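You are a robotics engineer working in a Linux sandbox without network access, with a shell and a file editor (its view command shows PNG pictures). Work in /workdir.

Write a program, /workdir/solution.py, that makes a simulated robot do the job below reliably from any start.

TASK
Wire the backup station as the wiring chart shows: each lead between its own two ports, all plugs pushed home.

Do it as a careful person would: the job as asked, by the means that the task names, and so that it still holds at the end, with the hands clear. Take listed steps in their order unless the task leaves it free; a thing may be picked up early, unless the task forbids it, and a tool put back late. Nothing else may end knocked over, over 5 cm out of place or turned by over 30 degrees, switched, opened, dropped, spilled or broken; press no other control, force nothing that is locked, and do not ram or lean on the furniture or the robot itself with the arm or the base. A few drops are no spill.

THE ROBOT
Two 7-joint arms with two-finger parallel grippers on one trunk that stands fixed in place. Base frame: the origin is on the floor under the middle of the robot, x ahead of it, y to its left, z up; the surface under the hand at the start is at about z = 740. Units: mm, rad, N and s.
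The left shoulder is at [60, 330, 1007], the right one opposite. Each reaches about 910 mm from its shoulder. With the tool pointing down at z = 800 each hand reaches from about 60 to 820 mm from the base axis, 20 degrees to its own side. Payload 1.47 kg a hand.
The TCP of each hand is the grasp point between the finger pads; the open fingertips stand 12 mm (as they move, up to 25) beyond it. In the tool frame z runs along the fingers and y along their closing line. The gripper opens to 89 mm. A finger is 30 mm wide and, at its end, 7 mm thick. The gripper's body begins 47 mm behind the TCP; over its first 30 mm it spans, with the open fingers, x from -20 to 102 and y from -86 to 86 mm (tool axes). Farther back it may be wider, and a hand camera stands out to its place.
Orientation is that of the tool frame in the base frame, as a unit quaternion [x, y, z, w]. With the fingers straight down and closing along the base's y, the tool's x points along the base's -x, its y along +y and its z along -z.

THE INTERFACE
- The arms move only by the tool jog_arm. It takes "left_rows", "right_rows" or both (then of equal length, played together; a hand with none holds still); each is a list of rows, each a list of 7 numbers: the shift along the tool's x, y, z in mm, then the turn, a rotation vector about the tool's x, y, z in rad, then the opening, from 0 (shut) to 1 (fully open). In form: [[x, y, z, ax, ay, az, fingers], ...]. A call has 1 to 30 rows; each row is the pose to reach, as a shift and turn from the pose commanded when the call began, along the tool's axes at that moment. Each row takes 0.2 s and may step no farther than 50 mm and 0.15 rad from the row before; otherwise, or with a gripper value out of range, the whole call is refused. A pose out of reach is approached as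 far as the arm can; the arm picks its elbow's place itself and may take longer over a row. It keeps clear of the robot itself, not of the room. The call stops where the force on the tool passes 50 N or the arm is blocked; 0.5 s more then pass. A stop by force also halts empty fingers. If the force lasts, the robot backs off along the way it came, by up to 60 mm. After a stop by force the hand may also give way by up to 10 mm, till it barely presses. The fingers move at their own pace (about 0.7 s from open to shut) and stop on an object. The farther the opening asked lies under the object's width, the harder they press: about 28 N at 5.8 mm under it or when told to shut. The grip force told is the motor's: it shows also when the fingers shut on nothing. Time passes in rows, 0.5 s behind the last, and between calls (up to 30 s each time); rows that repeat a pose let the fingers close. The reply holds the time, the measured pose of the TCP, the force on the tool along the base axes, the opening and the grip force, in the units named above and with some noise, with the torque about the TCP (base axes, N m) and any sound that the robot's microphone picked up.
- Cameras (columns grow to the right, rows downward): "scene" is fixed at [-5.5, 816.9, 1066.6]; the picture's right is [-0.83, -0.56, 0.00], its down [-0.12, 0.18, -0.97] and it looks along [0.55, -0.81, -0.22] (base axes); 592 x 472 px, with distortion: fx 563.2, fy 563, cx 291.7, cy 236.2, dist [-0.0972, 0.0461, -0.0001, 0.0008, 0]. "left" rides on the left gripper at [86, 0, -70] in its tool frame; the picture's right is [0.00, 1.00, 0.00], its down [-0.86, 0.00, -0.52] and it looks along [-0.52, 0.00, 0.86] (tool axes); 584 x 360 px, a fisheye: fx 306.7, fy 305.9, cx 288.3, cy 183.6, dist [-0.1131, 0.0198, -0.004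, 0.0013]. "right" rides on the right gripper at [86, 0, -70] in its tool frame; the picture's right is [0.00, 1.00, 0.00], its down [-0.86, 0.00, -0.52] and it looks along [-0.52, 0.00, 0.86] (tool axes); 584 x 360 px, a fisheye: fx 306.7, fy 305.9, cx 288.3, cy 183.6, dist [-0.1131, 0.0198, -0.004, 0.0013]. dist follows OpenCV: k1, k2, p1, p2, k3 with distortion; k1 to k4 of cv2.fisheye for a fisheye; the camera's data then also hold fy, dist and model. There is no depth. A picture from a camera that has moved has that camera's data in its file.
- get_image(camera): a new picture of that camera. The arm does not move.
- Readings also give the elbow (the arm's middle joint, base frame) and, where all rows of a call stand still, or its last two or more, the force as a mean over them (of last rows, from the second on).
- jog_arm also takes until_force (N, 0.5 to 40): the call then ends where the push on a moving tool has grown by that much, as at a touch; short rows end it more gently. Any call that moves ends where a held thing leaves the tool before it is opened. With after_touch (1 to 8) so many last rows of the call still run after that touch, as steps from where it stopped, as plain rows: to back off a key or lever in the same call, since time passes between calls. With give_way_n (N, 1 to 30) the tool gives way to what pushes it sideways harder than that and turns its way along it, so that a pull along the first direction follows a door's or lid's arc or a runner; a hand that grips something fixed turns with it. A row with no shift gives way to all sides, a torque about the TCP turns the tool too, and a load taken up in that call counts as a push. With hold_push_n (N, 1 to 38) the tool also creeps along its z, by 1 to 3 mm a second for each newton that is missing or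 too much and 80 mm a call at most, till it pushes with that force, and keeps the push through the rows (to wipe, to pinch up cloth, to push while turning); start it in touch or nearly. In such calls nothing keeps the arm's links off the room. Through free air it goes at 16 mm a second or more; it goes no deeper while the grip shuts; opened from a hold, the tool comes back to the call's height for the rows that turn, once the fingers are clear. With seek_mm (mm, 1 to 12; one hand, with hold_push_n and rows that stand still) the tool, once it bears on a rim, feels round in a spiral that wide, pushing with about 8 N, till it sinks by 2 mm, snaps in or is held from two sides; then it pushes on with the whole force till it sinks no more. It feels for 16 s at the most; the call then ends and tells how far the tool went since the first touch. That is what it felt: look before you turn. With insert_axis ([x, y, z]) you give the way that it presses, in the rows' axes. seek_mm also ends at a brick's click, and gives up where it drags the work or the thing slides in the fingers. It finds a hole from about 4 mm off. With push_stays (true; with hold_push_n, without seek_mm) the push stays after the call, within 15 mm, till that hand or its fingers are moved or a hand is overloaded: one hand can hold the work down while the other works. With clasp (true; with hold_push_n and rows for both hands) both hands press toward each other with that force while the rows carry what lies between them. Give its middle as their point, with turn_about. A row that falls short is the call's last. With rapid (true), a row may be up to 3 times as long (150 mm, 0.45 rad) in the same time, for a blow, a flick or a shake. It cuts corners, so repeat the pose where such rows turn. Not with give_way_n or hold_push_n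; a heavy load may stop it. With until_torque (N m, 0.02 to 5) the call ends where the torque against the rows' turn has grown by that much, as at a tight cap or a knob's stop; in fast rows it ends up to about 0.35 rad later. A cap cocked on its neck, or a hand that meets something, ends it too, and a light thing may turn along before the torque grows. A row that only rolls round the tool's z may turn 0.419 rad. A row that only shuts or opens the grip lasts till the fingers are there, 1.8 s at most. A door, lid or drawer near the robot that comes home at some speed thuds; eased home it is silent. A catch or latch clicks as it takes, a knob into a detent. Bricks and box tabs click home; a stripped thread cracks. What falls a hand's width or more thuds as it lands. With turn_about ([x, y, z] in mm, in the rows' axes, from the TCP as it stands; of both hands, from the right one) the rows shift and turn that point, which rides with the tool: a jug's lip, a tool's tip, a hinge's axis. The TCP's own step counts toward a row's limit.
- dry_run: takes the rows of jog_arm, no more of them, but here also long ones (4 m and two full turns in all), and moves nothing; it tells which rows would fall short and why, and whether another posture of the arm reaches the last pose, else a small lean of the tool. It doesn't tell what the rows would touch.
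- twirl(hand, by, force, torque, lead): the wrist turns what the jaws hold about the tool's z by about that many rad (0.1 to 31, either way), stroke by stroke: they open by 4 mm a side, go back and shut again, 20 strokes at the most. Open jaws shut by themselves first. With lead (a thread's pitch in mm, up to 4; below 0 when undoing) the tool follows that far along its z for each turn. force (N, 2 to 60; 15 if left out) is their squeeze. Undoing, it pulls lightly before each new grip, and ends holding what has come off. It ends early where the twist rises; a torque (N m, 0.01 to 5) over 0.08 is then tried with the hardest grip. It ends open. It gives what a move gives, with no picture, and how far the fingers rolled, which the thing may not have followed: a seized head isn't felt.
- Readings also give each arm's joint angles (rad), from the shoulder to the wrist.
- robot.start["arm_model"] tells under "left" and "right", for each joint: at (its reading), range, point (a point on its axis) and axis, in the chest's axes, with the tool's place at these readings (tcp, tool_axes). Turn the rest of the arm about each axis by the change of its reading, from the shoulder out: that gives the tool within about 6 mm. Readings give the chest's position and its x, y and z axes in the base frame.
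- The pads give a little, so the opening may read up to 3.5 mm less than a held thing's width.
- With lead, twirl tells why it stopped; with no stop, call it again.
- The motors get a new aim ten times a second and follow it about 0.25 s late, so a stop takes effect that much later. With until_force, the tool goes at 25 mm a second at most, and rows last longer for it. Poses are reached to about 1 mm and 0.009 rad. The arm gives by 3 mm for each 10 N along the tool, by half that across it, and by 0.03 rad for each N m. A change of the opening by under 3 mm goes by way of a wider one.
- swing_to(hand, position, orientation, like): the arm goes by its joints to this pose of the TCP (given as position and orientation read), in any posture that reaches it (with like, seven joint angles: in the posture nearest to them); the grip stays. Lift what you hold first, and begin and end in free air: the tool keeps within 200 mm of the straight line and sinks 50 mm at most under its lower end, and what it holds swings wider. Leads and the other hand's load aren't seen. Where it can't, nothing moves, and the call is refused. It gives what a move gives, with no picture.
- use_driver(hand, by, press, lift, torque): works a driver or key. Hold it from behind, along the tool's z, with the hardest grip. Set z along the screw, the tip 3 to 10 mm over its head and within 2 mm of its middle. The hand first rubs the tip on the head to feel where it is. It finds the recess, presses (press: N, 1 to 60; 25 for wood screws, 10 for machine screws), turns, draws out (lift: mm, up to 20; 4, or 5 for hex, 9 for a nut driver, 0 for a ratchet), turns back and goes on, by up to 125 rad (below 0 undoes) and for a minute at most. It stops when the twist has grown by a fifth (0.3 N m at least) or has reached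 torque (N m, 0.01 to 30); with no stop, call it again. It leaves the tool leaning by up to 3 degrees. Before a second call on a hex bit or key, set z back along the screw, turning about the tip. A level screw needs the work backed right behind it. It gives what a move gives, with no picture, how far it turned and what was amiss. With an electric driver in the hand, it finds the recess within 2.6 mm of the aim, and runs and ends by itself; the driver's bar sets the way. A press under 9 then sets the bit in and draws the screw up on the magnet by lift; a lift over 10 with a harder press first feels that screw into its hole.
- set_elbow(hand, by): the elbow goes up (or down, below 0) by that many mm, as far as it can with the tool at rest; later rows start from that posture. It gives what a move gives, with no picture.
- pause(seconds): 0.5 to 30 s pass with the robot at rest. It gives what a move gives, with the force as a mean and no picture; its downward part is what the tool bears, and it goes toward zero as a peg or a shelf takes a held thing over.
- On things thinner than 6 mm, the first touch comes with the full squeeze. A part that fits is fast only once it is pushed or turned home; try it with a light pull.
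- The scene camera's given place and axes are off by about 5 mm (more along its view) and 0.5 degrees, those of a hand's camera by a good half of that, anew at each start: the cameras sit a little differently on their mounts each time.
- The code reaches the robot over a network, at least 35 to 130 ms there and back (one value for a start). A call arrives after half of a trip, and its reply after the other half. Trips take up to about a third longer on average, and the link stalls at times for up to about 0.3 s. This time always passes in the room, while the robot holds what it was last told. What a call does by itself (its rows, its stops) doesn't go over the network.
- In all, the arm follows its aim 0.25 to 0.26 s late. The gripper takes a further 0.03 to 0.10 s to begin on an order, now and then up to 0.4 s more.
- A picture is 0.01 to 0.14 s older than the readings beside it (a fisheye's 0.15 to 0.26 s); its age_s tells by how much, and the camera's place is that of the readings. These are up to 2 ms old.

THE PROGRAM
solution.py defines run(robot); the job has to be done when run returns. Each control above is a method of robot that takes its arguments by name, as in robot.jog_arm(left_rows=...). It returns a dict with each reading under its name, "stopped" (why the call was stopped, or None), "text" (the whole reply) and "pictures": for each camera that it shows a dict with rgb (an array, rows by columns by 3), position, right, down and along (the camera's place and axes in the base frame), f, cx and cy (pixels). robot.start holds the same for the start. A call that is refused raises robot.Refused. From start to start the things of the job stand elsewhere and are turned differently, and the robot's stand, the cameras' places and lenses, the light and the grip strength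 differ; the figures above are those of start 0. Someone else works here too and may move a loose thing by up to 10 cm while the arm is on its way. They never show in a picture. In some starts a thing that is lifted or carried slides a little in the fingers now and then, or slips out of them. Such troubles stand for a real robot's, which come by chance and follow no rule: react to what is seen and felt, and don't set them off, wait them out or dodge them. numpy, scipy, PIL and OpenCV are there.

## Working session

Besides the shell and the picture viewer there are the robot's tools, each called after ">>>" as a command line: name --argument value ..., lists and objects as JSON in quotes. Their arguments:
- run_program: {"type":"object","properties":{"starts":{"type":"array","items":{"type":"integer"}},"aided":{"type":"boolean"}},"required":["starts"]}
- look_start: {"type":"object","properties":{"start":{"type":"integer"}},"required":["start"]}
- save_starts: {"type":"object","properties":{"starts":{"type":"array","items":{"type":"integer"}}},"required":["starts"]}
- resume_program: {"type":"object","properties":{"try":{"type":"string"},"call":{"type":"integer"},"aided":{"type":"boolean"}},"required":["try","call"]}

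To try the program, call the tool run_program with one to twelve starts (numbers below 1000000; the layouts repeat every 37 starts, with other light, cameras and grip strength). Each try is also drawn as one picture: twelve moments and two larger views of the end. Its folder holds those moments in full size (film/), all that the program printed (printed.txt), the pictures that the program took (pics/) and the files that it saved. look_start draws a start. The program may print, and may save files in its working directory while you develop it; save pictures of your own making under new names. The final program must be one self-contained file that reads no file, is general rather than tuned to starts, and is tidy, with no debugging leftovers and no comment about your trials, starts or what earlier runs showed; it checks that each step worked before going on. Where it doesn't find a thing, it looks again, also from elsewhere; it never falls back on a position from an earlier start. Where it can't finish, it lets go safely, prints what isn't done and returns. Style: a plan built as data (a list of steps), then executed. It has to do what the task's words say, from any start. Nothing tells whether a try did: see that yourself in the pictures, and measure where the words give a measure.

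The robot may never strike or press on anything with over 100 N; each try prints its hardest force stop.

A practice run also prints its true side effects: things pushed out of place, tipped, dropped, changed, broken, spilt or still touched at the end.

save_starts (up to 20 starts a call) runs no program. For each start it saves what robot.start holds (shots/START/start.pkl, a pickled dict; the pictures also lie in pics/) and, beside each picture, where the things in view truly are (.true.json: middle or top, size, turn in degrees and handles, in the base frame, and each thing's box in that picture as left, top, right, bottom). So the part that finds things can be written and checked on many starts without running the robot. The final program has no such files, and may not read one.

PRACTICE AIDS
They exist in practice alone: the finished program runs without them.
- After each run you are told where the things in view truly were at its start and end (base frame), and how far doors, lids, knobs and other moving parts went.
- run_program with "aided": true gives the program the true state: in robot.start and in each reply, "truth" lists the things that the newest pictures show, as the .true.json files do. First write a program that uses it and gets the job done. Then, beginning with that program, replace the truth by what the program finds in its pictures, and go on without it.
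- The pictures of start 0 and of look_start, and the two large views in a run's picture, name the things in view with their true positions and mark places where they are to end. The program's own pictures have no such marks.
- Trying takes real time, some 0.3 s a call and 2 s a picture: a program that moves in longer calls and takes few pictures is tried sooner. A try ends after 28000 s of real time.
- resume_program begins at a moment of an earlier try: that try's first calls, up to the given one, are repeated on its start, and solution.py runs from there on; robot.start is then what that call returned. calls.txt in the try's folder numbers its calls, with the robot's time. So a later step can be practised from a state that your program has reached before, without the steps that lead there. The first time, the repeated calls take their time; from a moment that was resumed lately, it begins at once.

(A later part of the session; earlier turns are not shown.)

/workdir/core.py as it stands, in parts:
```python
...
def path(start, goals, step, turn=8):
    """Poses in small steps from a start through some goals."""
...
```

>>> run_program --starts '[112,116,122,130,131,132,134,135,136,141,142,144]' --aided false

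```text
start 112: the program ran to its end; ended at 532 s after 298 calls; force stops 0; side effects: none; picture: runs/018_start112/film.png
truly, at the start (base frame, mm): blue lead middle [514.0, 258.0, 742.0]; blue plug middle [496.0, 399.0, 745.0], turned -4.0 degrees; blue plug middle [550.0, 395.0, 745.0], turned -4.0 degrees; yellow lead middle [435.0, 137.0, 742.0]; yellow plug middle [371.0, 258.0, 745.0], turned 26.0 degrees; yellow plug middle [420.0, 281.0, 745.0], turned 26.0 degrees; white lead middle [498.0, -49.0, 742.0]; white plug middle [508.0, 78.0, 745.0], turned -3.0 degrees; white plug middle [562.0, 75.0, 745.0], turned -3.0 degrees; red lead middle [535.0, -293.0, 742.0]; red plug middle [465.0, -169.0, 746.0], turned 18.0 degrees; red plug middle [516.0, -152.0, 746.0], turned 18.0 degrees; black lead middle [410.0, -158.0, 742.0]; black plug middle [371.0, -21.0, 746.0], turned 5.0 degrees; black plug middle [425.0, -17.0, 746.0], turned 5.0 degrees
truly, at the end (base frame, mm): blue lead middle [481.0, 237.0, 765.0]; blue plug middle [582.0, 375.0, 777.0], turned -90.0 degrees; blue plug middle [582.0, 91.0, 777.0], turned -90.0 degrees; yellow lead middle [452.0, 185.0, 755.0]; yellow plug middle [582.0, 255.0, 776.0], turned -89.0 degrees; yellow plug middle [582.0, 153.0, 776.0], turned -90.0 degrees; white lead middle [459.0, -40.0, 760.0]; white plug middle [582.0, 29.0, 777.0], turned -90.0 degrees; white plug middle [582.0, -140.0, 777.0], turned -90.0 degrees; red lead middle [479.0, -187.0, 758.0]; red plug middle [583.0, -33.0, 777.0], turned -90.0 degrees; red plug middle [583.0, -314.0, 776.0], turned -90.0 degrees; black lead middle [460.0, -313.0, 753.0]; black plug middle [583.0, -210.0, 776.0], turned -89.0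 degrees; black plug middle [583.0, -376.0, 776.0], turned -90.0 degrees
10 of 10 plugs are home.

start 116: the program ran to its end; ended at 543 s after 302 calls; force stops 0; side effects: none; picture: runs/018_start116/film.png
truly, at the start (base frame, mm): blue lead middle [555.0, 397.0, 742.0]; blue plug middle [541.0, 538.0, 745.0], turned -5.0 degrees; blue plug middle [594.0, 534.0, 745.0], turned -5.0 degrees; yellow lead middle [396.0, 265.0, 742.0]; yellow plug middle [382.0, 406.0, 745.0], turned -6.0 degrees; yellow plug middle [436.0, 400.0, 745.0], turned -6.0 degrees; white lead middle [457.0, 56.0, 742.0]; white plug middle [487.0, 195.0, 745.0], turned -23.0 degrees; white plug middle [536.0, 173.0, 745.0], turned -23.0 degrees; red lead middle [459.0, -265.0, 742.0]; red plug middle [460.0, -123.0, 746.0], turned -11.0 degrees; red plug middle [513.0, -133.0, 746.0], turned -11.0 degrees; black lead middle [391.0, -102.0, 743.0]; black plug middle [391.0, 38.0, 746.0], turned -10.0 degrees; black plug middle [443.0, 31.0, 747.0], turned -15.0 degrees
truly, at the end (base frame, mm): blue lead middle [464.0, 280.0, 759.0]; blue plug middle [582.0, 425.0, 777.0], turned -90.0 degrees; blue plug middle [582.0, 141.0, 777.0], turned -90.0 degrees; yellow lead middle [446.0, 249.0, 755.0]; yellow plug middle [582.0, 305.0, 776.0], turned -90.0 degrees; yellow plug middle [582.0, 203.0, 776.0], turned -90.0 degrees; white lead middle [449.0, -8.0, 758.0]; white plug middle [582.0, 79.0, 777.0], turned -90.0 degrees; white plug middle [582.0, -90.0, 777.0], turned -90.0 degrees; red lead middle [463.0, -124.0, 758.0]; red plug middle [582.0, 17.0, 777.0], turned -90.0 degrees; red plug middle [582.0, -264.0, 777.0], turned -90.0 degrees;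 black lead middle [449.0, -246.0, 757.0]; black plug middle [583.0, -160.0, 777.0], turned -90.0 degrees; black plug middle [582.0, -326.0, 777.0], turned -90.0 degrees
10 of 10 plugs are home.

start 122: the program ran to its end; ended at 610 s after 347 calls; force stops 0; side effects: none; picture: runs/018_start122/film.png
truly, at the start (base frame, mm): blue lead middle [514.0, 368.0, 742.0]; blue plug middle [520.0, 476.0, 745.0], turned 26.0 degrees; blue plug middle [569.0, 499.0, 745.0], turned 26.0 degrees; yellow lead middle [432.0, 108.0, 743.0]; yellow plug middle [332.0, 208.0, 745.0], turned 33.0 degrees; yellow plug middle [377.0, 238.0, 745.0], turned 34.0 degrees; white lead middle [501.0, -38.0, 742.0]; white plug middle [452.0, 95.0, 745.0], turned 12.0 degrees; white plug middle [506.0, 104.0, 745.0], turned 9.0 degrees; red lead middle [395.0, -297.0, 743.0]; red plug middle [348.0, -163.0, 746.0], turned 8.0 degrees; red plug middle [385.0, -158.0, 747.0], turned 19.0 degrees; black lead middle [392.0, -148.0, 743.0]; black plug middle [399.0, -9.0, 746.0], turned -13.0 degrees; black plug middle [452.0, -17.0, 746.0], turned -13.0 degrees
truly, at the end (base frame, mm): blue lead middle [444.0, 240.0, 770.0]; blue plug middle [532.0, 91.0, 776.0], turned -91.0 degrees; blue plug middle [532.0, 375.0, 777.0], turned -90.0 degrees; yellow lead middle [469.0, 121.0, 767.0]; yellow plug middle [532.0, 255.0, 776.0], turned -90.0 degrees; yellow plug middle [532.0, 153.0, 777.0], turned -90.0 degrees; white lead middle [488.0, -86.0, 758.0]; white plug middle [532.0, 30.0, 777.0], turned -91.0 degrees; white plug middle [532.0, -140.0, 777.0], turned -91.0 degrees; red lead middle [440.0, -183.0, 760.0]; red plug middle [533.0, -33.0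, 776.0], turned -89.0 degrees; red plug middle [533.0, -314.0, 776.0], turned -90.0 degrees; black lead middle [461.0, -253.0, 764.0]; black plug middle [533.0, -210.0, 776.0], turned -90.0 degrees; black plug middle [533.0, -375.0, 776.0], turned -93.0 degrees
10 of 10 plugs are home.

start 130: the program ran to its end; ended at 597 s after 333 calls; force stops 0; side effects: none; picture: runs/018_start130/film.png
truly, at the start (base frame, mm): blue lead middle [594.0, 246.0, 744.0]; blue plug middle [505.0, 335.0, 745.0], turned 34.0 degrees; blue plug middle [550.0, 365.0, 745.0], turned 34.0 degrees; yellow lead middle [552.0, 134.0, 742.0]; yellow plug middle [540.0, 270.0, 745.0], turned 4.0 degrees; yellow plug middle [594.0, 273.0, 745.0], turned 4.0 degrees; white lead middle [612.0, 54.0, 742.0]; white plug middle [604.0, 195.0, 745.0], turned -8.0 degrees; white plug middle [658.0, 188.0, 745.0], turned -8.0 degrees; red lead middle [578.0, -356.0, 743.0]; red plug middle [512.0, -214.0, 746.0], turned 19.0 degrees; red plug middle [599.0, -225.0, 746.0], turned 8.0 degrees; black lead middle [549.0, -277.0, 742.0]; black plug middle [467.0, -158.0, 746.0], turned 24.0 degrees; black plug middle [519.0, -140.0, 746.0], turned 23.0 degrees
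truly, at the end (base frame, mm): blue lead middle [598.0, 137.0, 760.0]; blue plug middle [682.0, 325.0, 776.0], turned -89.0 degrees; blue plug middle [682.0, 41.0, 777.0], turned -91.0 degrees; yellow lead middle [612.0, 78.0, 766.0]; yellow plug middle [682.0, 103.0, 776.0], turned -90.0 degrees; yellow plug middle [682.0, 204.0, 776.0], turned -88.0 degrees; white lead middle [553.0, -85.0, 754.0]; white plug middle [682.0, -20.0, 776.0], turned -91.0 degrees; white plug middle [682.0, -189.0, 777.0], turned -91.0 degrees; red lead middle [588.0, -256.0, 757.0]; red plug middle [683.0, -83.0, 776.0], turned -89.0 degrees; red plug middle [683.0, -364.0, 777.0], turned -90.0 degrees; black lead middle [600.0, -331.0, 767.0]; black plug middle [683.0, -260.0, 776.0], turned 90.0 degrees; black plug middle [683.0, -425.0, 777.0], turned -91.0 degrees
connect: the white plug is not where it was seen
10 of 10 plugs are home.

start 131: the program ran to its end; ended at 575 s after 304 calls; force stops 0; side effects: none; picture: runs/018_start131/film.png
truly, at the start (base frame, mm): blue lead middle [555.0, 446.0, 742.0]; blue plug middle [597.0, 585.0, 745.0], turned -37.0 degrees; blue plug middle [640.0, 552.0, 745.0], turned -37.0 degrees; yellow lead middle [495.0, 224.0, 742.0]; yellow plug middle [442.0, 337.0, 745.0], turned 37.0 degrees; yellow plug middle [485.0, 369.0, 745.0], turned 37.0 degrees; white lead middle [512.0, 57.0, 742.0]; white plug middle [554.0, 192.0, 745.0], turned -28.0 degrees; white plug middle [601.0, 167.0, 745.0], turned -28.0 degrees; red lead middle [461.0, -222.0, 742.0]; red plug middle [518.0, -92.0, 746.0], turned -34.0 degrees; red plug middle [562.0, -123.0, 746.0], turned -34.0 degrees; black lead middle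 [484.0, -81.0, 745.0]; black plug middle [413.0, 37.0, 746.0], turned 21.0 degrees; black plug middle [459.0, 57.0, 746.0], turned 23.0 degrees
truly, at the end (base frame, mm): blue lead middle [515.0, 328.0, 757.0]; blue plug middle [632.0, 475.0, 777.0], turned -90.0 degrees; blue plug middle [632.0, 191.0, 777.0], turned -91.0 degrees; yellow lead middle [503.0, 335.0, 756.0]; yellow plug middle [632.0, 355.0, 776.0], turned -90.0 degrees; yellow plug middle [632.0, 253.0, 776.0], turned -90.0 degrees; white lead middle [499.0, 42.0, 757.0]; white plug middle [632.0, 129.0, 777.0], turned -90.0 degrees; white plug middle [632.0, -40.0, 776.0], turned -90.0 degrees; red lead middle [565.0, -129.0, 769.0]; red plug middle [633.0, 66.0, 776.0], turned -87.0 degrees; red plug middle [633.0, -214.0, 776.0], turned -90.0 degrees; black lead middle [572.0, -222.0, 767.0]; black plug middle [632.0, -110.0, 777.0], turned 180.0 degrees; black plug middle [632.0, -275.0, 777.0], turned -92.0 degrees
10 of 10 plugs are home.

start 132: the program ran to its end; ended at 599 s after 328 calls; force stops 0; side effects: none; picture: runs/018_start132/film.png
truly, at the start (base frame, mm): blue lead middle [604.0, 301.0, 742.0]; blue plug middle [651.0, 438.0, 745.0], turned -38.0 degrees; blue plug middle [694.0, 404.0, 745.0], turned -38.0 degrees; yellow lead middle [518.0, 122.0, 742.0]; yellow plug middle [470.0, 251.0, 745.0], turned 18.0 degrees; yellow plug middle [522.0, 267.0, 745.0], turned 18.0 degrees; white lead middle [582.0, -64.0, 742.0]; white plug middle [594.0, 77.0, 745.0], turned -16.0 degrees; white plug middle [646.0, 62.0, 745.0], turned -16.0 degrees; red lead middle [589.0, -367.0, 742.0]; red plug middle [568.0, -227.0, 746.0], turned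 -3.0 degrees; red plug middle [622.0, -229.0, 746.0], turned -3.0 degrees; black lead middle [574.0, -170.0, 743.0]; black plug middle [599.0, -59.0, 746.0], turned 10.0 degrees; black plug middle [652.0, -49.0, 746.0], turned 10.0 degrees
truly, at the end (base frame, mm): blue lead middle [564.0, 178.0, 760.0]; blue plug middle [682.0, 325.0, 777.0], turned -90.0 degrees; blue plug middle [682.0, 41.0, 777.0], turned -91.0 degrees; yellow lead middle [547.0, 167.0, 755.0]; yellow plug middle [682.0, 205.0, 776.0], turned -90.0 degrees; yellow plug middle [682.0, 103.0, 776.0], turned -90.0 degrees; white lead middle [549.0, -107.0, 757.0]; white plug middle [682.0, -21.0, 776.0], turned -90.0 degrees; white plug middle [683.0, -189.0, 776.0], turned -90.0 degrees; red lead middle [563.0, -225.0, 759.0]; red plug middle [683.0, -83.0, 776.0], turned -90.0 degrees; red plug middle [683.0, -364.0, 776.0], turned -90.0 degrees; black lead middle [560.0, -335.0, 758.0]; black plug middle [683.0, -260.0, 776.0], turned -89.0 degrees; black plug middle [683.0, -426.0, 777.0], turned -90.0 degrees
10 of 10 plugs are home.

start 134: the program ran to its end; ended at 542 s after 299 calls; force stops 0; side effects: none; picture: runs/018_start134/film.png
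truly, at the start (base frame, mm): blue lead middle [606.0, 417.0, 742.0]; blue plug middle [611.0, 539.0, 745.0], turned 13.0 degrees; blue plug middle [663.0, 551.0, 745.0], turned 13.0 degrees; yellow lead middle [390.0, 111.0, 740.0]; yellow plug middle [446.0, 241.0, 745.0], turned -35.0 degrees; yellow plug middle [490.0, 210.0, 745.0], turned -35.0 degrees; white lead middle [526.0, -25.0, 742.0]; white plug middle [523.0, 119.0, 745.0], turned -18.0 degrees; white plug middle [574.0, 103.0, 745.0], turned -18.0 degrees; red lead middle [548.0, -302.0, 742.0]; red plug middle [552.0, -160.0, 746.0], turned -13.0 degrees; red plug middle [605.0, -171.0, 746.0], turned -13.0 degrees; black lead middle [437.0, -97.0, 742.0]; black plug middle [440.0, 45.0, 746.0], turned -12.0 degrees; black plug middle [493.0, 33.0, 746.0], turned -12.0 degrees
truly, at the end (base frame, mm): blue lead middle [545.0, 285.0, 762.0]; blue plug middle [632.0, 141.0, 776.0], turned -91.0 degrees; blue plug middle [632.0, 425.0, 776.0], turned -90.0 degrees; yellow lead middle [496.0, 246.0, 756.0]; yellow plug middle [632.0, 305.0, 777.0], turned -90.0 degrees; yellow plug middle [632.0, 203.0, 776.0], turned -89.0 degrees; white lead middle [500.0, -17.0, 758.0]; white plug middle [632.0, 79.0, 777.0], turned -90.0 degrees; white plug middle [632.0, -90.0, 776.0], turned -90.0 degrees; red lead middle [514.0, -124.0, 756.0]; red plug middle [633.0, 17.0, 776.0], turned -90.0 degrees; red plug middle [633.0, -264.0, 776.0], turned -90.0 degrees; black lead middle [499.0, -245.0, 756.0]; black plug middle [633.0, -160.0, 776.0], turned -90.0 degrees; black plug middle [633.0, -326.0, 777.0], turned -90.0 degrees
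10 of 10 plugs are home.

start 135: the program ran to its end; ended at 766 s after 403 calls; force stops 0; side effects: none; picture: runs/018_start135/film.png
truly, at the start (base frame, mm): blue lead middle [735.0, 416.0, 777.0]; blue plug middle [705.0, 362.0, 746.0], turned 10.0 degrees; blue plug middle [758.0, 370.0, 745.0], turned 11.0 degrees; yellow lead middle [517.0, -36.0, 742.0]; yellow plug middle [475.0, 82.0, 745.0], turned 25.0 degrees; yellow plug middle [524.0, 105.0, 745.0], turned 25.0 degrees; white lead middle [630.0, -230.0, 742.0]; white plug middle [616.0, -90.0, 745.0], turned -5.0 degrees; white plug middle [670.0, -94.0, 745.0], turned -6.0 degrees; red lead middle [609.0, -393.0, 743.0]; red plug middle [619.0, -251.0, 747.0], turned -14.0 degrees; red plug middle [671.0, -265.0, 746.0], turned -15.0 degrees; black lead middle [513.0, -289.0, 742.0]; black plug middle [467.0, -155.0, 746.0], turned 8.0 degrees; black plug middle [520.0, -147.0, 746.0], turned 8.0 degrees
truly, at the end (base frame, mm): blue lead middle [617.0, 107.0, 768.0]; blue plug middle [682.0, 275.0, 776.0], turned -90.0 degrees; blue plug middle [682.0, -9.0, 776.0], turned -90.0 degrees; yellow lead middle [553.0, 126.0, 756.0]; yellow plug middle [682.0, 155.0, 776.0], turned -89.0 degrees; yellow plug middle [682.0, 53.0, 776.0], turned -90.0 degrees; white lead middle [549.0, -157.0, 758.0]; white plug middle [682.0, -71.0, 777.0], turned -90.0 degrees; white plug middle [682.0, -240.0, 776.0], turned -90.0 degrees; red lead middle [563.0, -279.0, 757.0]; red plug middle [682.0, -134.0, 776.0], turned -87.0 degrees; red plug middle [682.0, -414.0, 777.0], turned -90.0 degrees; black lead middle [549.0, -394.0, 757.0]; black plug middle [683.0, -310.0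, 776.0], turned -91.0 degrees; black plug middle [683.0, -475.0, 776.0], turned -91.0 degrees
connect: the grip on the black plug reads 0.0 mm
10 of 10 plugs are home.

start 136: the program ran to its end; ended at 479 s after 262 calls; force stops 0; side effects: none; picture: runs/018_start136/film.png
truly, at the start (base frame, mm): blue lead middle [597.0, 347.0, 742.0]; blue plug middle [661.0, 468.0, 745.0], turned -32.0 degrees; blue plug middle [706.0, 440.0, 745.0], turned -32.0 degrees; yellow lead middle [470.0, 181.0, 742.0]; yellow plug middle [441.0, 320.0, 745.0], turned 1.0 degrees; yellow plug middle [495.0, 320.0, 745.0], turned 1.0 degrees; white lead middle [523.0, -64.0, 742.0]; white plug middle [545.0, 76.0, 745.0], turned -20.0 degrees; white plug middle [596.0, 57.0, 745.0], turned -20.0 degrees; red lead middle [522.0, -405.0, 742.0]; red plug middle [530.0, -263.0, 746.0], turned -14.0 degrees; red plug middle [582.0, -277.0, 746.0], turned -14.0 degrees; black lead middle [387.0, -191.0, 740.0]; black plug middle [419.0, -53.0, 746.0], turned -24.0 degrees; black plug middle [468.0, -75.0, 746.0], turned -24.0 degrees
truly, at the end (base frame, mm): blue lead middle [520.0, 182.0, 763.0]; blue plug middle [632.0, 41.0, 777.0], turned -90.0 degrees; blue plug middle [632.0, 325.0, 777.0], turned 90.0 degrees; yellow lead middle [496.0, 149.0, 757.0]; yellow plug middle [632.0, 205.0, 777.0], turned -90.0 degrees; yellow plug middle [632.0, 103.0, 777.0], turned -90.0 degrees; white lead middle [499.0, -108.0, 757.0]; white plug middle [632.0, -21.0, 777.0], turned -90.0 degrees; white plug middle [633.0, -190.0, 776.0], turned -90.0 degrees; red lead middle [514.0, -224.0, 757.0]; red plug middle [633.0, -83.0, 777.0], turned -90.0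 degrees; red plug middle [633.0, -364.0, 776.0], turned -90.0 degrees; black lead middle [499.0, -346.0, 757.0]; black plug middle [633.0, -260.0, 776.0], turned -90.0 degrees; black plug middle [633.0, -426.0, 776.0], turned -90.0 degrees
10 of 10 plugs are home.

start 141: the program ran to its end; ended at 539 s after 297 calls; force stops 0; side effects: none; picture: runs/018_start141/film.png
truly, at the start (base frame, mm): blue lead middle [520.0, 307.0, 742.0]; blue plug middle [530.0, 449.0, 745.0], turned -15.0 degrees; blue plug middle [582.0, 434.0, 745.0], turned -15.0 degrees; yellow lead middle [453.0, 173.0, 742.0]; yellow plug middle [373.0, 290.0, 745.0], turned 23.0 degrees; yellow plug middle [422.0, 311.0, 745.0], turned 23.0 degrees; white lead middle [560.0, -75.0, 742.0]; white plug middle [502.0, 43.0, 745.0], turned 31.0 degrees; white plug middle [549.0, 71.0, 745.0], turned 31.0 degrees; red lead middle [424.0, -346.0, 742.0]; red plug middle [402.0, -206.0, 746.0], turned -2.0 degrees; red plug middle [456.0, -208.0, 746.0], turned -2.0 degrees; black lead middle [361.0, -200.0, 742.0]; black plug middle [363.0, -58.0, 746.0], turned -12.0 degrees; black plug middle [416.0, -69.0, 746.0], turned -12.0 degrees
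truly, at the end (base frame, mm): blue lead middle [463.0, 183.0, 760.0]; blue plug middle [582.0, 325.0, 777.0], turned -90.0 degrees; blue plug middle [582.0, 41.0, 777.0], turned -91.0 degrees; yellow lead middle [446.0, 150.0, 756.0]; yellow plug middle [582.0, 205.0, 776.0], turned -90.0 degrees; yellow plug middle [582.0, 103.0, 776.0], turned -90.0 degrees; white lead middle [529.0, -130.0, 762.0]; white plug middle [582.0, -21.0, 777.0], turned -90.0 degrees; white plug middle [582.0, -190.0, 777.0], turned -90.0 degrees; red lead middle [471.0, -234.0, 759.0]; red plug middle [583.0, -83.0, 776.0], turned -90.0 degrees; red plug middle [583.0, -364.0, 776.0], turned -90.0 degrees; black lead middle [450.0, -349.0, 756.0]; black plug middle [583.0, -260.0, 776.0], turned -90.0 degrees; black plug middle [583.0, -426.0, 777.0], turned -90.0 degrees
10 of 10 plugs are home.

start 142: the program ran to its end; ended at 537 s after 301 calls; force stops 0; side effects: none; picture: runs/018_start142/film.png
truly, at the start (base frame, mm): blue lead middle [609.0, 372.0, 742.0]; blue plug middle [633.0, 478.0, 745.0], turned 15.0 degrees; blue plug middle [685.0, 492.0, 745.0], turned 15.0 degrees; yellow lead middle [392.0, 195.0, 741.0]; yellow plug middle [420.0, 333.0, 745.0], turned -23.0 degrees; yellow plug middle [470.0, 313.0, 745.0], turned -23.0 degrees; white lead middle [512.0, 1.0, 742.0]; white plug middle [545.0, 139.0, 745.0], turned -24.0 degrees; white plug middle [594.0, 116.0, 745.0], turned -24.0 degrees; red lead middle [580.0, -339.0, 742.0]; red plug middle [537.0, -209.0, 746.0], turned 16.0 degrees; red plug middle [589.0, -195.0, 746.0], turned 16.0 degrees; black lead middle [444.0, -172.0, 743.0]; black plug middle [430.0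, -31.0, 746.0], turned -5.0 degrees; black plug middle [484.0, -35.0, 747.0], turned -5.0 degrees
truly, at the end (base frame, mm): blue lead middle [525.0, 254.0, 760.0]; blue plug middle [632.0, 375.0, 777.0], turned -90.0 degrees; blue plug middle [632.0, 91.0, 776.0], turned -90.0 degrees; yellow lead middle [496.0, 203.0, 755.0]; yellow plug middle [632.0, 255.0, 776.0], turned -90.0 degrees; yellow plug middle [632.0, 153.0, 776.0], turned -90.0 degrees; white lead middle [499.0, -57.0, 758.0]; white plug middle [632.0, 29.0, 777.0], turned -90.0 degrees; white plug middle [632.0, -139.0, 776.0], turned -91.0 degrees; red lead middle [513.0, -174.0, 757.0]; red plug middle [632.0, -34.0, 776.0], turned -87.0 degrees; red plug middle [633.0, -314.0, 777.0], turned -90.0 degrees; black lead middle [499.0, -295.0, 758.0]; black plug middle [633.0, -210.0, 777.0], turned -90.0 degrees; black plug middle [632.0, -376.0, 777.0], turned -90.0 degrees
10 of 10 plugs are home.

start 144: the program ran to its end; ended at 541 s after 305 calls; force stops 0; side effects: none; picture: runs/018_start144/film.png
truly, at the start (base frame, mm): blue lead middle [451.0, 238.0, 743.0]; blue plug middle [483.0, 371.0, 745.0], turned -19.0 degrees; blue plug middle [528.0, 361.0, 745.0], turned -26.0 degrees; yellow lead middle [385.0, 246.0, 743.0]; yellow plug middle [369.0, 387.0, 745.0], turned -4.0 degrees; yellow plug middle [423.0, 383.0, 745.0], turned -6.0 degrees; white lead middle [489.0, -14.0, 742.0]; white plug middle [488.0, 98.0, 745.0], turned 16.0 degrees; white plug middle [540.0, 113.0, 745.0], turned 16.0 degrees; red lead middle [480.0, -263.0, 742.0]; red plug middle [491.0, -122.0, 746.0], turned -15.0 degrees; red plug middle [543.0, -136.0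, 746.0], turned -15.0 degrees; black lead middle [394.0, -89.0, 742.0]; black plug middle [382.0, 52.0, 746.0], turned -6.0 degrees; black plug middle [436.0, 46.0, 746.0], turned -6.0 degrees
truly, at the end (base frame, mm): blue lead middle [490.0, 278.0, 761.0]; blue plug middle [582.0, 425.0, 777.0], turned -88.0 degrees; blue plug middle [582.0, 142.0, 776.0], turned -91.0 degrees; yellow lead middle [489.0, 259.0, 772.0]; yellow plug middle [582.0, 305.0, 776.0], turned -89.0 degrees; yellow plug middle [582.0, 203.0, 776.0], turned -90.0 degrees; white lead middle [467.0, 23.0, 761.0]; white plug middle [582.0, 79.0, 777.0], turned -90.0 degrees; white plug middle [582.0, -90.0, 777.0], turned -90.0 degrees; red lead middle [464.0, -123.0, 756.0]; red plug middle [583.0, 17.0, 777.0], turned -90.0 degrees; red plug middle [583.0, -264.0, 776.0], turned -90.0 degrees; black lead middle [449.0, -245.0, 755.0]; black plug middle [583.0, -160.0, 776.0], turned -90.0 degrees; black plug middle [583.0, -326.0, 776.0], turned -90.0 degrees
10 of 10 plugs are home.
```

```bash
cd /workdir && cmp core.py solution.py && echo "solution.py is the plain final build" && for d in runs/018_*; do echo "$d: snaps $(grep -c -i snap $d/calls.txt) pops $(grep -c -i 'pop' $d/calls.txt) thuds $(grep -c -i 'thud' $d/calls.txt) | $(tr '\n' ';' < $d/printed.txt)"; done; ls runs/018_start131 runs/018_start131/film; head -c 900 runs/018_start131/calls.txt
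```

```text
solution.py is the plain final build
runs/018_start112: snaps 0 pops 0 thuds 0 | 10 of 10 plugs are home.;
runs/018_start116: snaps 0 pops 0 thuds 0 | 10 of 10 plugs are home.;
runs/018_start122: snaps 0 pops 0 thuds 0 | 10 of 10 plugs are home.;
runs/018_start130: snaps 0 pops 0 thuds 0 | connect: the white plug is not where it was seen;10 of 10 plugs are home.;
runs/018_start131: snaps 0 pops 0 thuds 0 | 10 of 10 plugs are home.;
runs/018_start132: snaps 0 pops 0 thuds 0 | 10 of 10 plugs are home.;
runs/018_start134: snaps 0 pops 0 thuds 0 | 10 of 10 plugs are home.;
runs/018_start135: snaps 0 pops 0 thuds 0 | connect: the grip on the black plug reads 0.0 mm;10 of 10 plugs are home.;
runs/018_start136: snaps 0 pops 0 thuds 0 | 10 of 10 plugs are home.;
runs/018_start141: snaps 0 pops 0 thuds 0 | 10 of 10 plugs are home.;
runs/018_start142: snaps 0 pops 0 thuds 0 | 10 of 10 plugs are home.;
runs/018_start144: snaps 0 pops 0 thuds 0 | 10 of 10 plugs are home.;
runs/018_start131:
calls.txt
film
film.png
pics
printed.txt
solution.py

runs/018_start131/film:
00_0s.png
01_30s.png
02_59s.png
03_80s.png
04_113s.png
05_151s.png
06_189s.png
07_243s.png
08_303s.png
09_379s.png
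10_469s.png
11_575s.png
1 3.7 s jog_arm
2 3.8 s dry_run
3 6.2 s jog_arm
4 6.5 s get_image
5 11.2 s jog_arm
6 11.3 s dry_run
7 12.9 s jog_arm
8 13.3 s get_image
9 20.7 s dry_run
10 25.3 s jog_arm
11 29.9 s jog_arm
12 31.7 s jog_arm
13 32.1 s get_image
14 40.0 s dry_run
15 41.6 s jog_arm
16 42.4 s jog_arm
17 44.2 s jog_arm
18 46.6 s jog_arm
19 47.8 s jog_arm
20 47.9 s dry_run
21 50.1 s jog_arm
22 51.6 s jog_arm
23 53.4 s jog_arm
24 55.5 s jog_arm
25 56.5 s jog_arm
26 56.7 s dry_run
27 57.9 s jog_arm
28 58.8 s jog_arm
29 60.6 s jog_arm
30 62.7 s jog_arm
31 63.7 s jog_arm
32 63.9 s dry_run
33 64.7 s jog_arm
34 65.4 s jog_arm
35 67.2 s jog_arm
36 69.0 s jog_arm
37 70.0 s jog_arm
38 71.6 s jog_arm
39 74.6 s jog_arm
40 74.7 s dry_run
41 80.0 s jog_arm
42 83.5 s jog_arm
43 83.8 s get_image
44 92.7 s dry_run
45 93.7 s jog_arm
46 94.8 s jog_arm
47 97.2 s jog_arm
48 98.9 s jog_arm
49 100.1 s jog_arm
50 101.3 s jog_arm
51 
```

View /workdir/runs/018_start131/film.png

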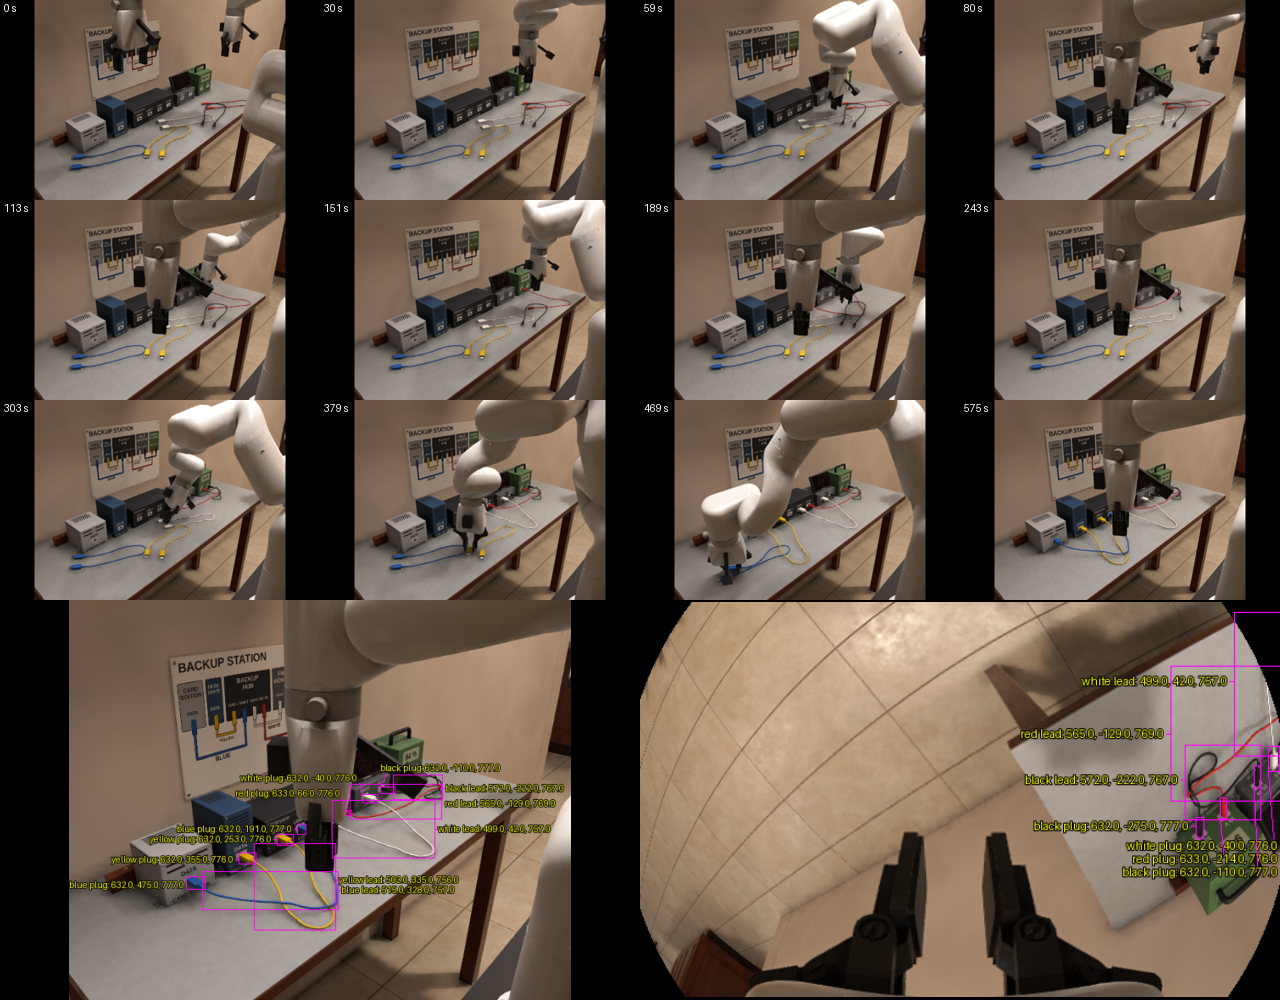

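```bash
cd /workdir && cat > /tmp/meas.py <<'EOF'
import numpy as np
# true end positions (x,y,z) as reported, order: blue, blue, yellow, yellow, white, white, red, red, black, black
E={112:"582 375 777 582 91 777 582 255 776 582 153 776 582 29 777 582 -140 777 583 -33 777 583 -314 776 583 -210 776 583 -376 776",
116:"582 425 777 582 141 777 582 305 776 582 203 776 582 79 777 582 -90 777 582 17 777 582 -264 777 583 -160 777 582 -326 777",
122:"532 91 776 532 375 777 532 255 776 532 153 777 532 30 777 532 -140 777 533 -33 776 533 -314 776 533 -210 776 533 -375 776",
130:"682 325 776 682 41 777 682 103 776 682 204 776 682 -20 776 682 -189 777 683 -83 776 683 -364 777 683 -260 776 683 -425 777",
131:"632 475 777 632 191 777 632 355 776 632 253 776 632 129 777 632 -40 776 633 66 776 633 -214 776 632 -110 777 632 -275 777",
132:"682 325 777 682 41 777 682 205 776 682 103 776 682 -21 776 683 -189 776 683 -83 776 683 -364 776 683 -260 776 683 -426 777",
134:"632 141 776 632 425 776 632 305 777 632 203 776 632 79 777 632 -90 776 633 17 776 633 -264 776 633 -160 776 633 -326 777",
135:"682 275 776 682 -9 776 682 155 776 682 53 776 682 -71 777 682 -240 776 682 -134 776 682 -414 777 683 -310 776 683 -475 776",
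136:"632 41 777 632 325 777 632 205 777 632 103 777 632 -21 777 633 -190 776 633 -83 777 633 -364 776 633 -260 776 633 -426 776",
141:"582 325 777 582 41 777 582 205 776 582 103 776 582 -21 777 582 -190 777 583 -83 776 583 -364 776 583 -260 776 583 -426 777",
142:"632 375 777 632 91 776 632 255 776 632 153 776 632 29 777 632 -139 776 632 -34 776 633 -314 777 633 -210 777 632 -376 777",
144:"582 425 777 582 142 776 582 305 776 582 203 776 582 79 777 582 -90 777 583 17 777 583 -264 776 583 -160 776 583 -326 776"}
want=np.array([[375,91],[255,153],[29,-140],[-33,-314],[-210,-376]])
for s,t in E.items():
    p=np.array(t.split(),float).reshape(5,2,3);y=-np.sort(-p[...,1],axis=1);d=y-want
    print(s,'row offset',np.median(d),'worst y err',abs(d-np.median(d)).max(),'x spread',np.ptp(p[...,0]),'z',p[...,2].min(),p[...,2].max())
EOF
python /tmp/meas.py && python - <<'EOF'
import glob,cv2,os,numpy as np
rows=[]
for r in ('131','130','135'):
    f=sorted(glob.glob(f'/workdir/runs/018_start{r}/pics/*.png'),key=lambda f:int(os.path.basename(f).split('_')[0]))
    ims=[cv2.imread(x) for x in (f[-4],f[-2],f[-1])]
    for i in ims: cv2.putText(i,r,(4,16),0,0.6,(0,255,255),2)
    rows.append(np.hstack(ims))
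cv2.imwrite('/workdir/v/end018.png',np.vstack(rows))
EOF
```

```text
112 row offset 0.0 worst y err 0.0 x spread 1.0 z 776.0 777.0
116 row offset 50.0 worst y err 0.0 x spread 1.0 z 776.0 777.0
122 row offset 0.0 worst y err 1.0 x spread 1.0 z 776.0 777.0
130 row offset -50.0 worst y err 1.0 x spread 1.0 z 776.0 777.0
131 row offset 100.0 worst y err 1.0 x spread 1.0 z 776.0 777.0
132 row offset -50.0 worst y err 1.0 x spread 1.0 z 776.0 777.0
134 row offset 50.0 worst y err 0.0 x spread 1.0 z 776.0 777.0
135 row offset -100.0 worst y err 1.0 x spread 1.0 z 776.0 777.0
136 row offset -50.0 worst y err 0.0 x spread 1.0 z 776.0 777.0
141 row offset -50.0 worst y err 0.0 x spread 1.0 z 776.0 777.0
142 row offset 0.0 worst y err 1.0 x spread 1.0 z 776.0 777.0
144 row offset 50.0 worst y err 1.0 x spread 1.0 z 776.0 777.0
```

View /workdir/v/end018.png

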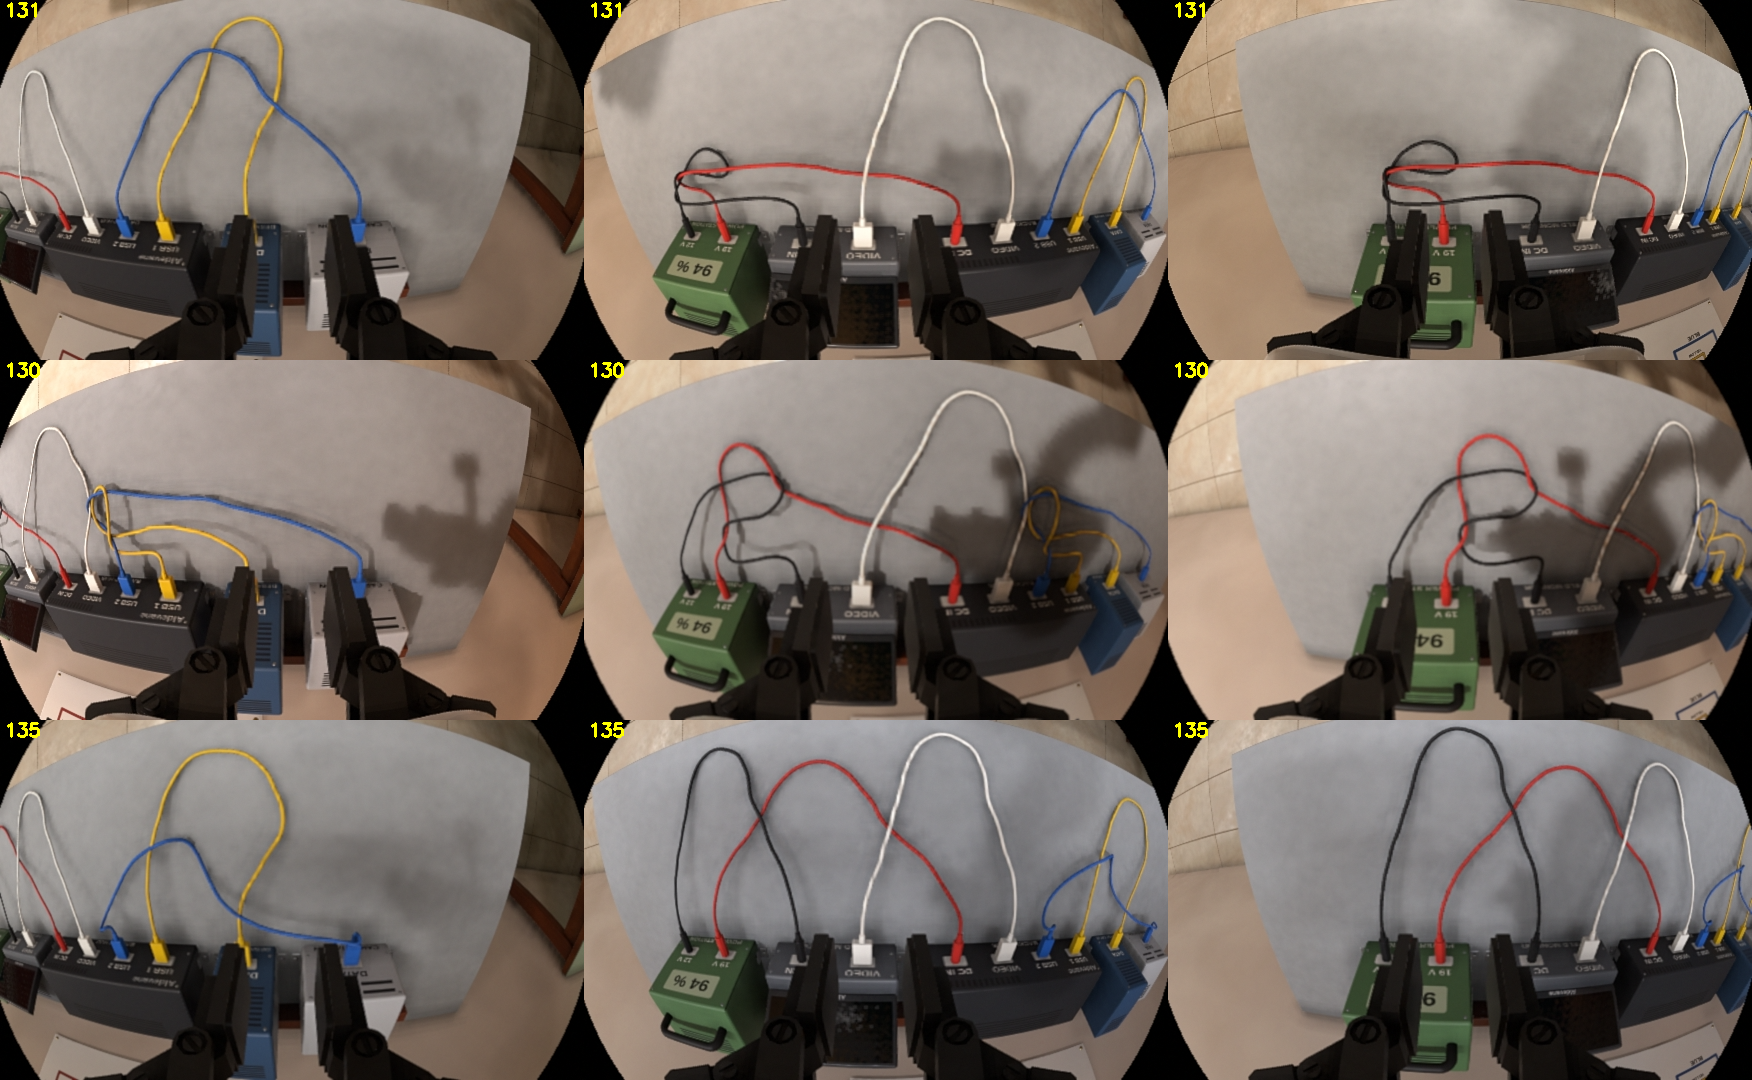

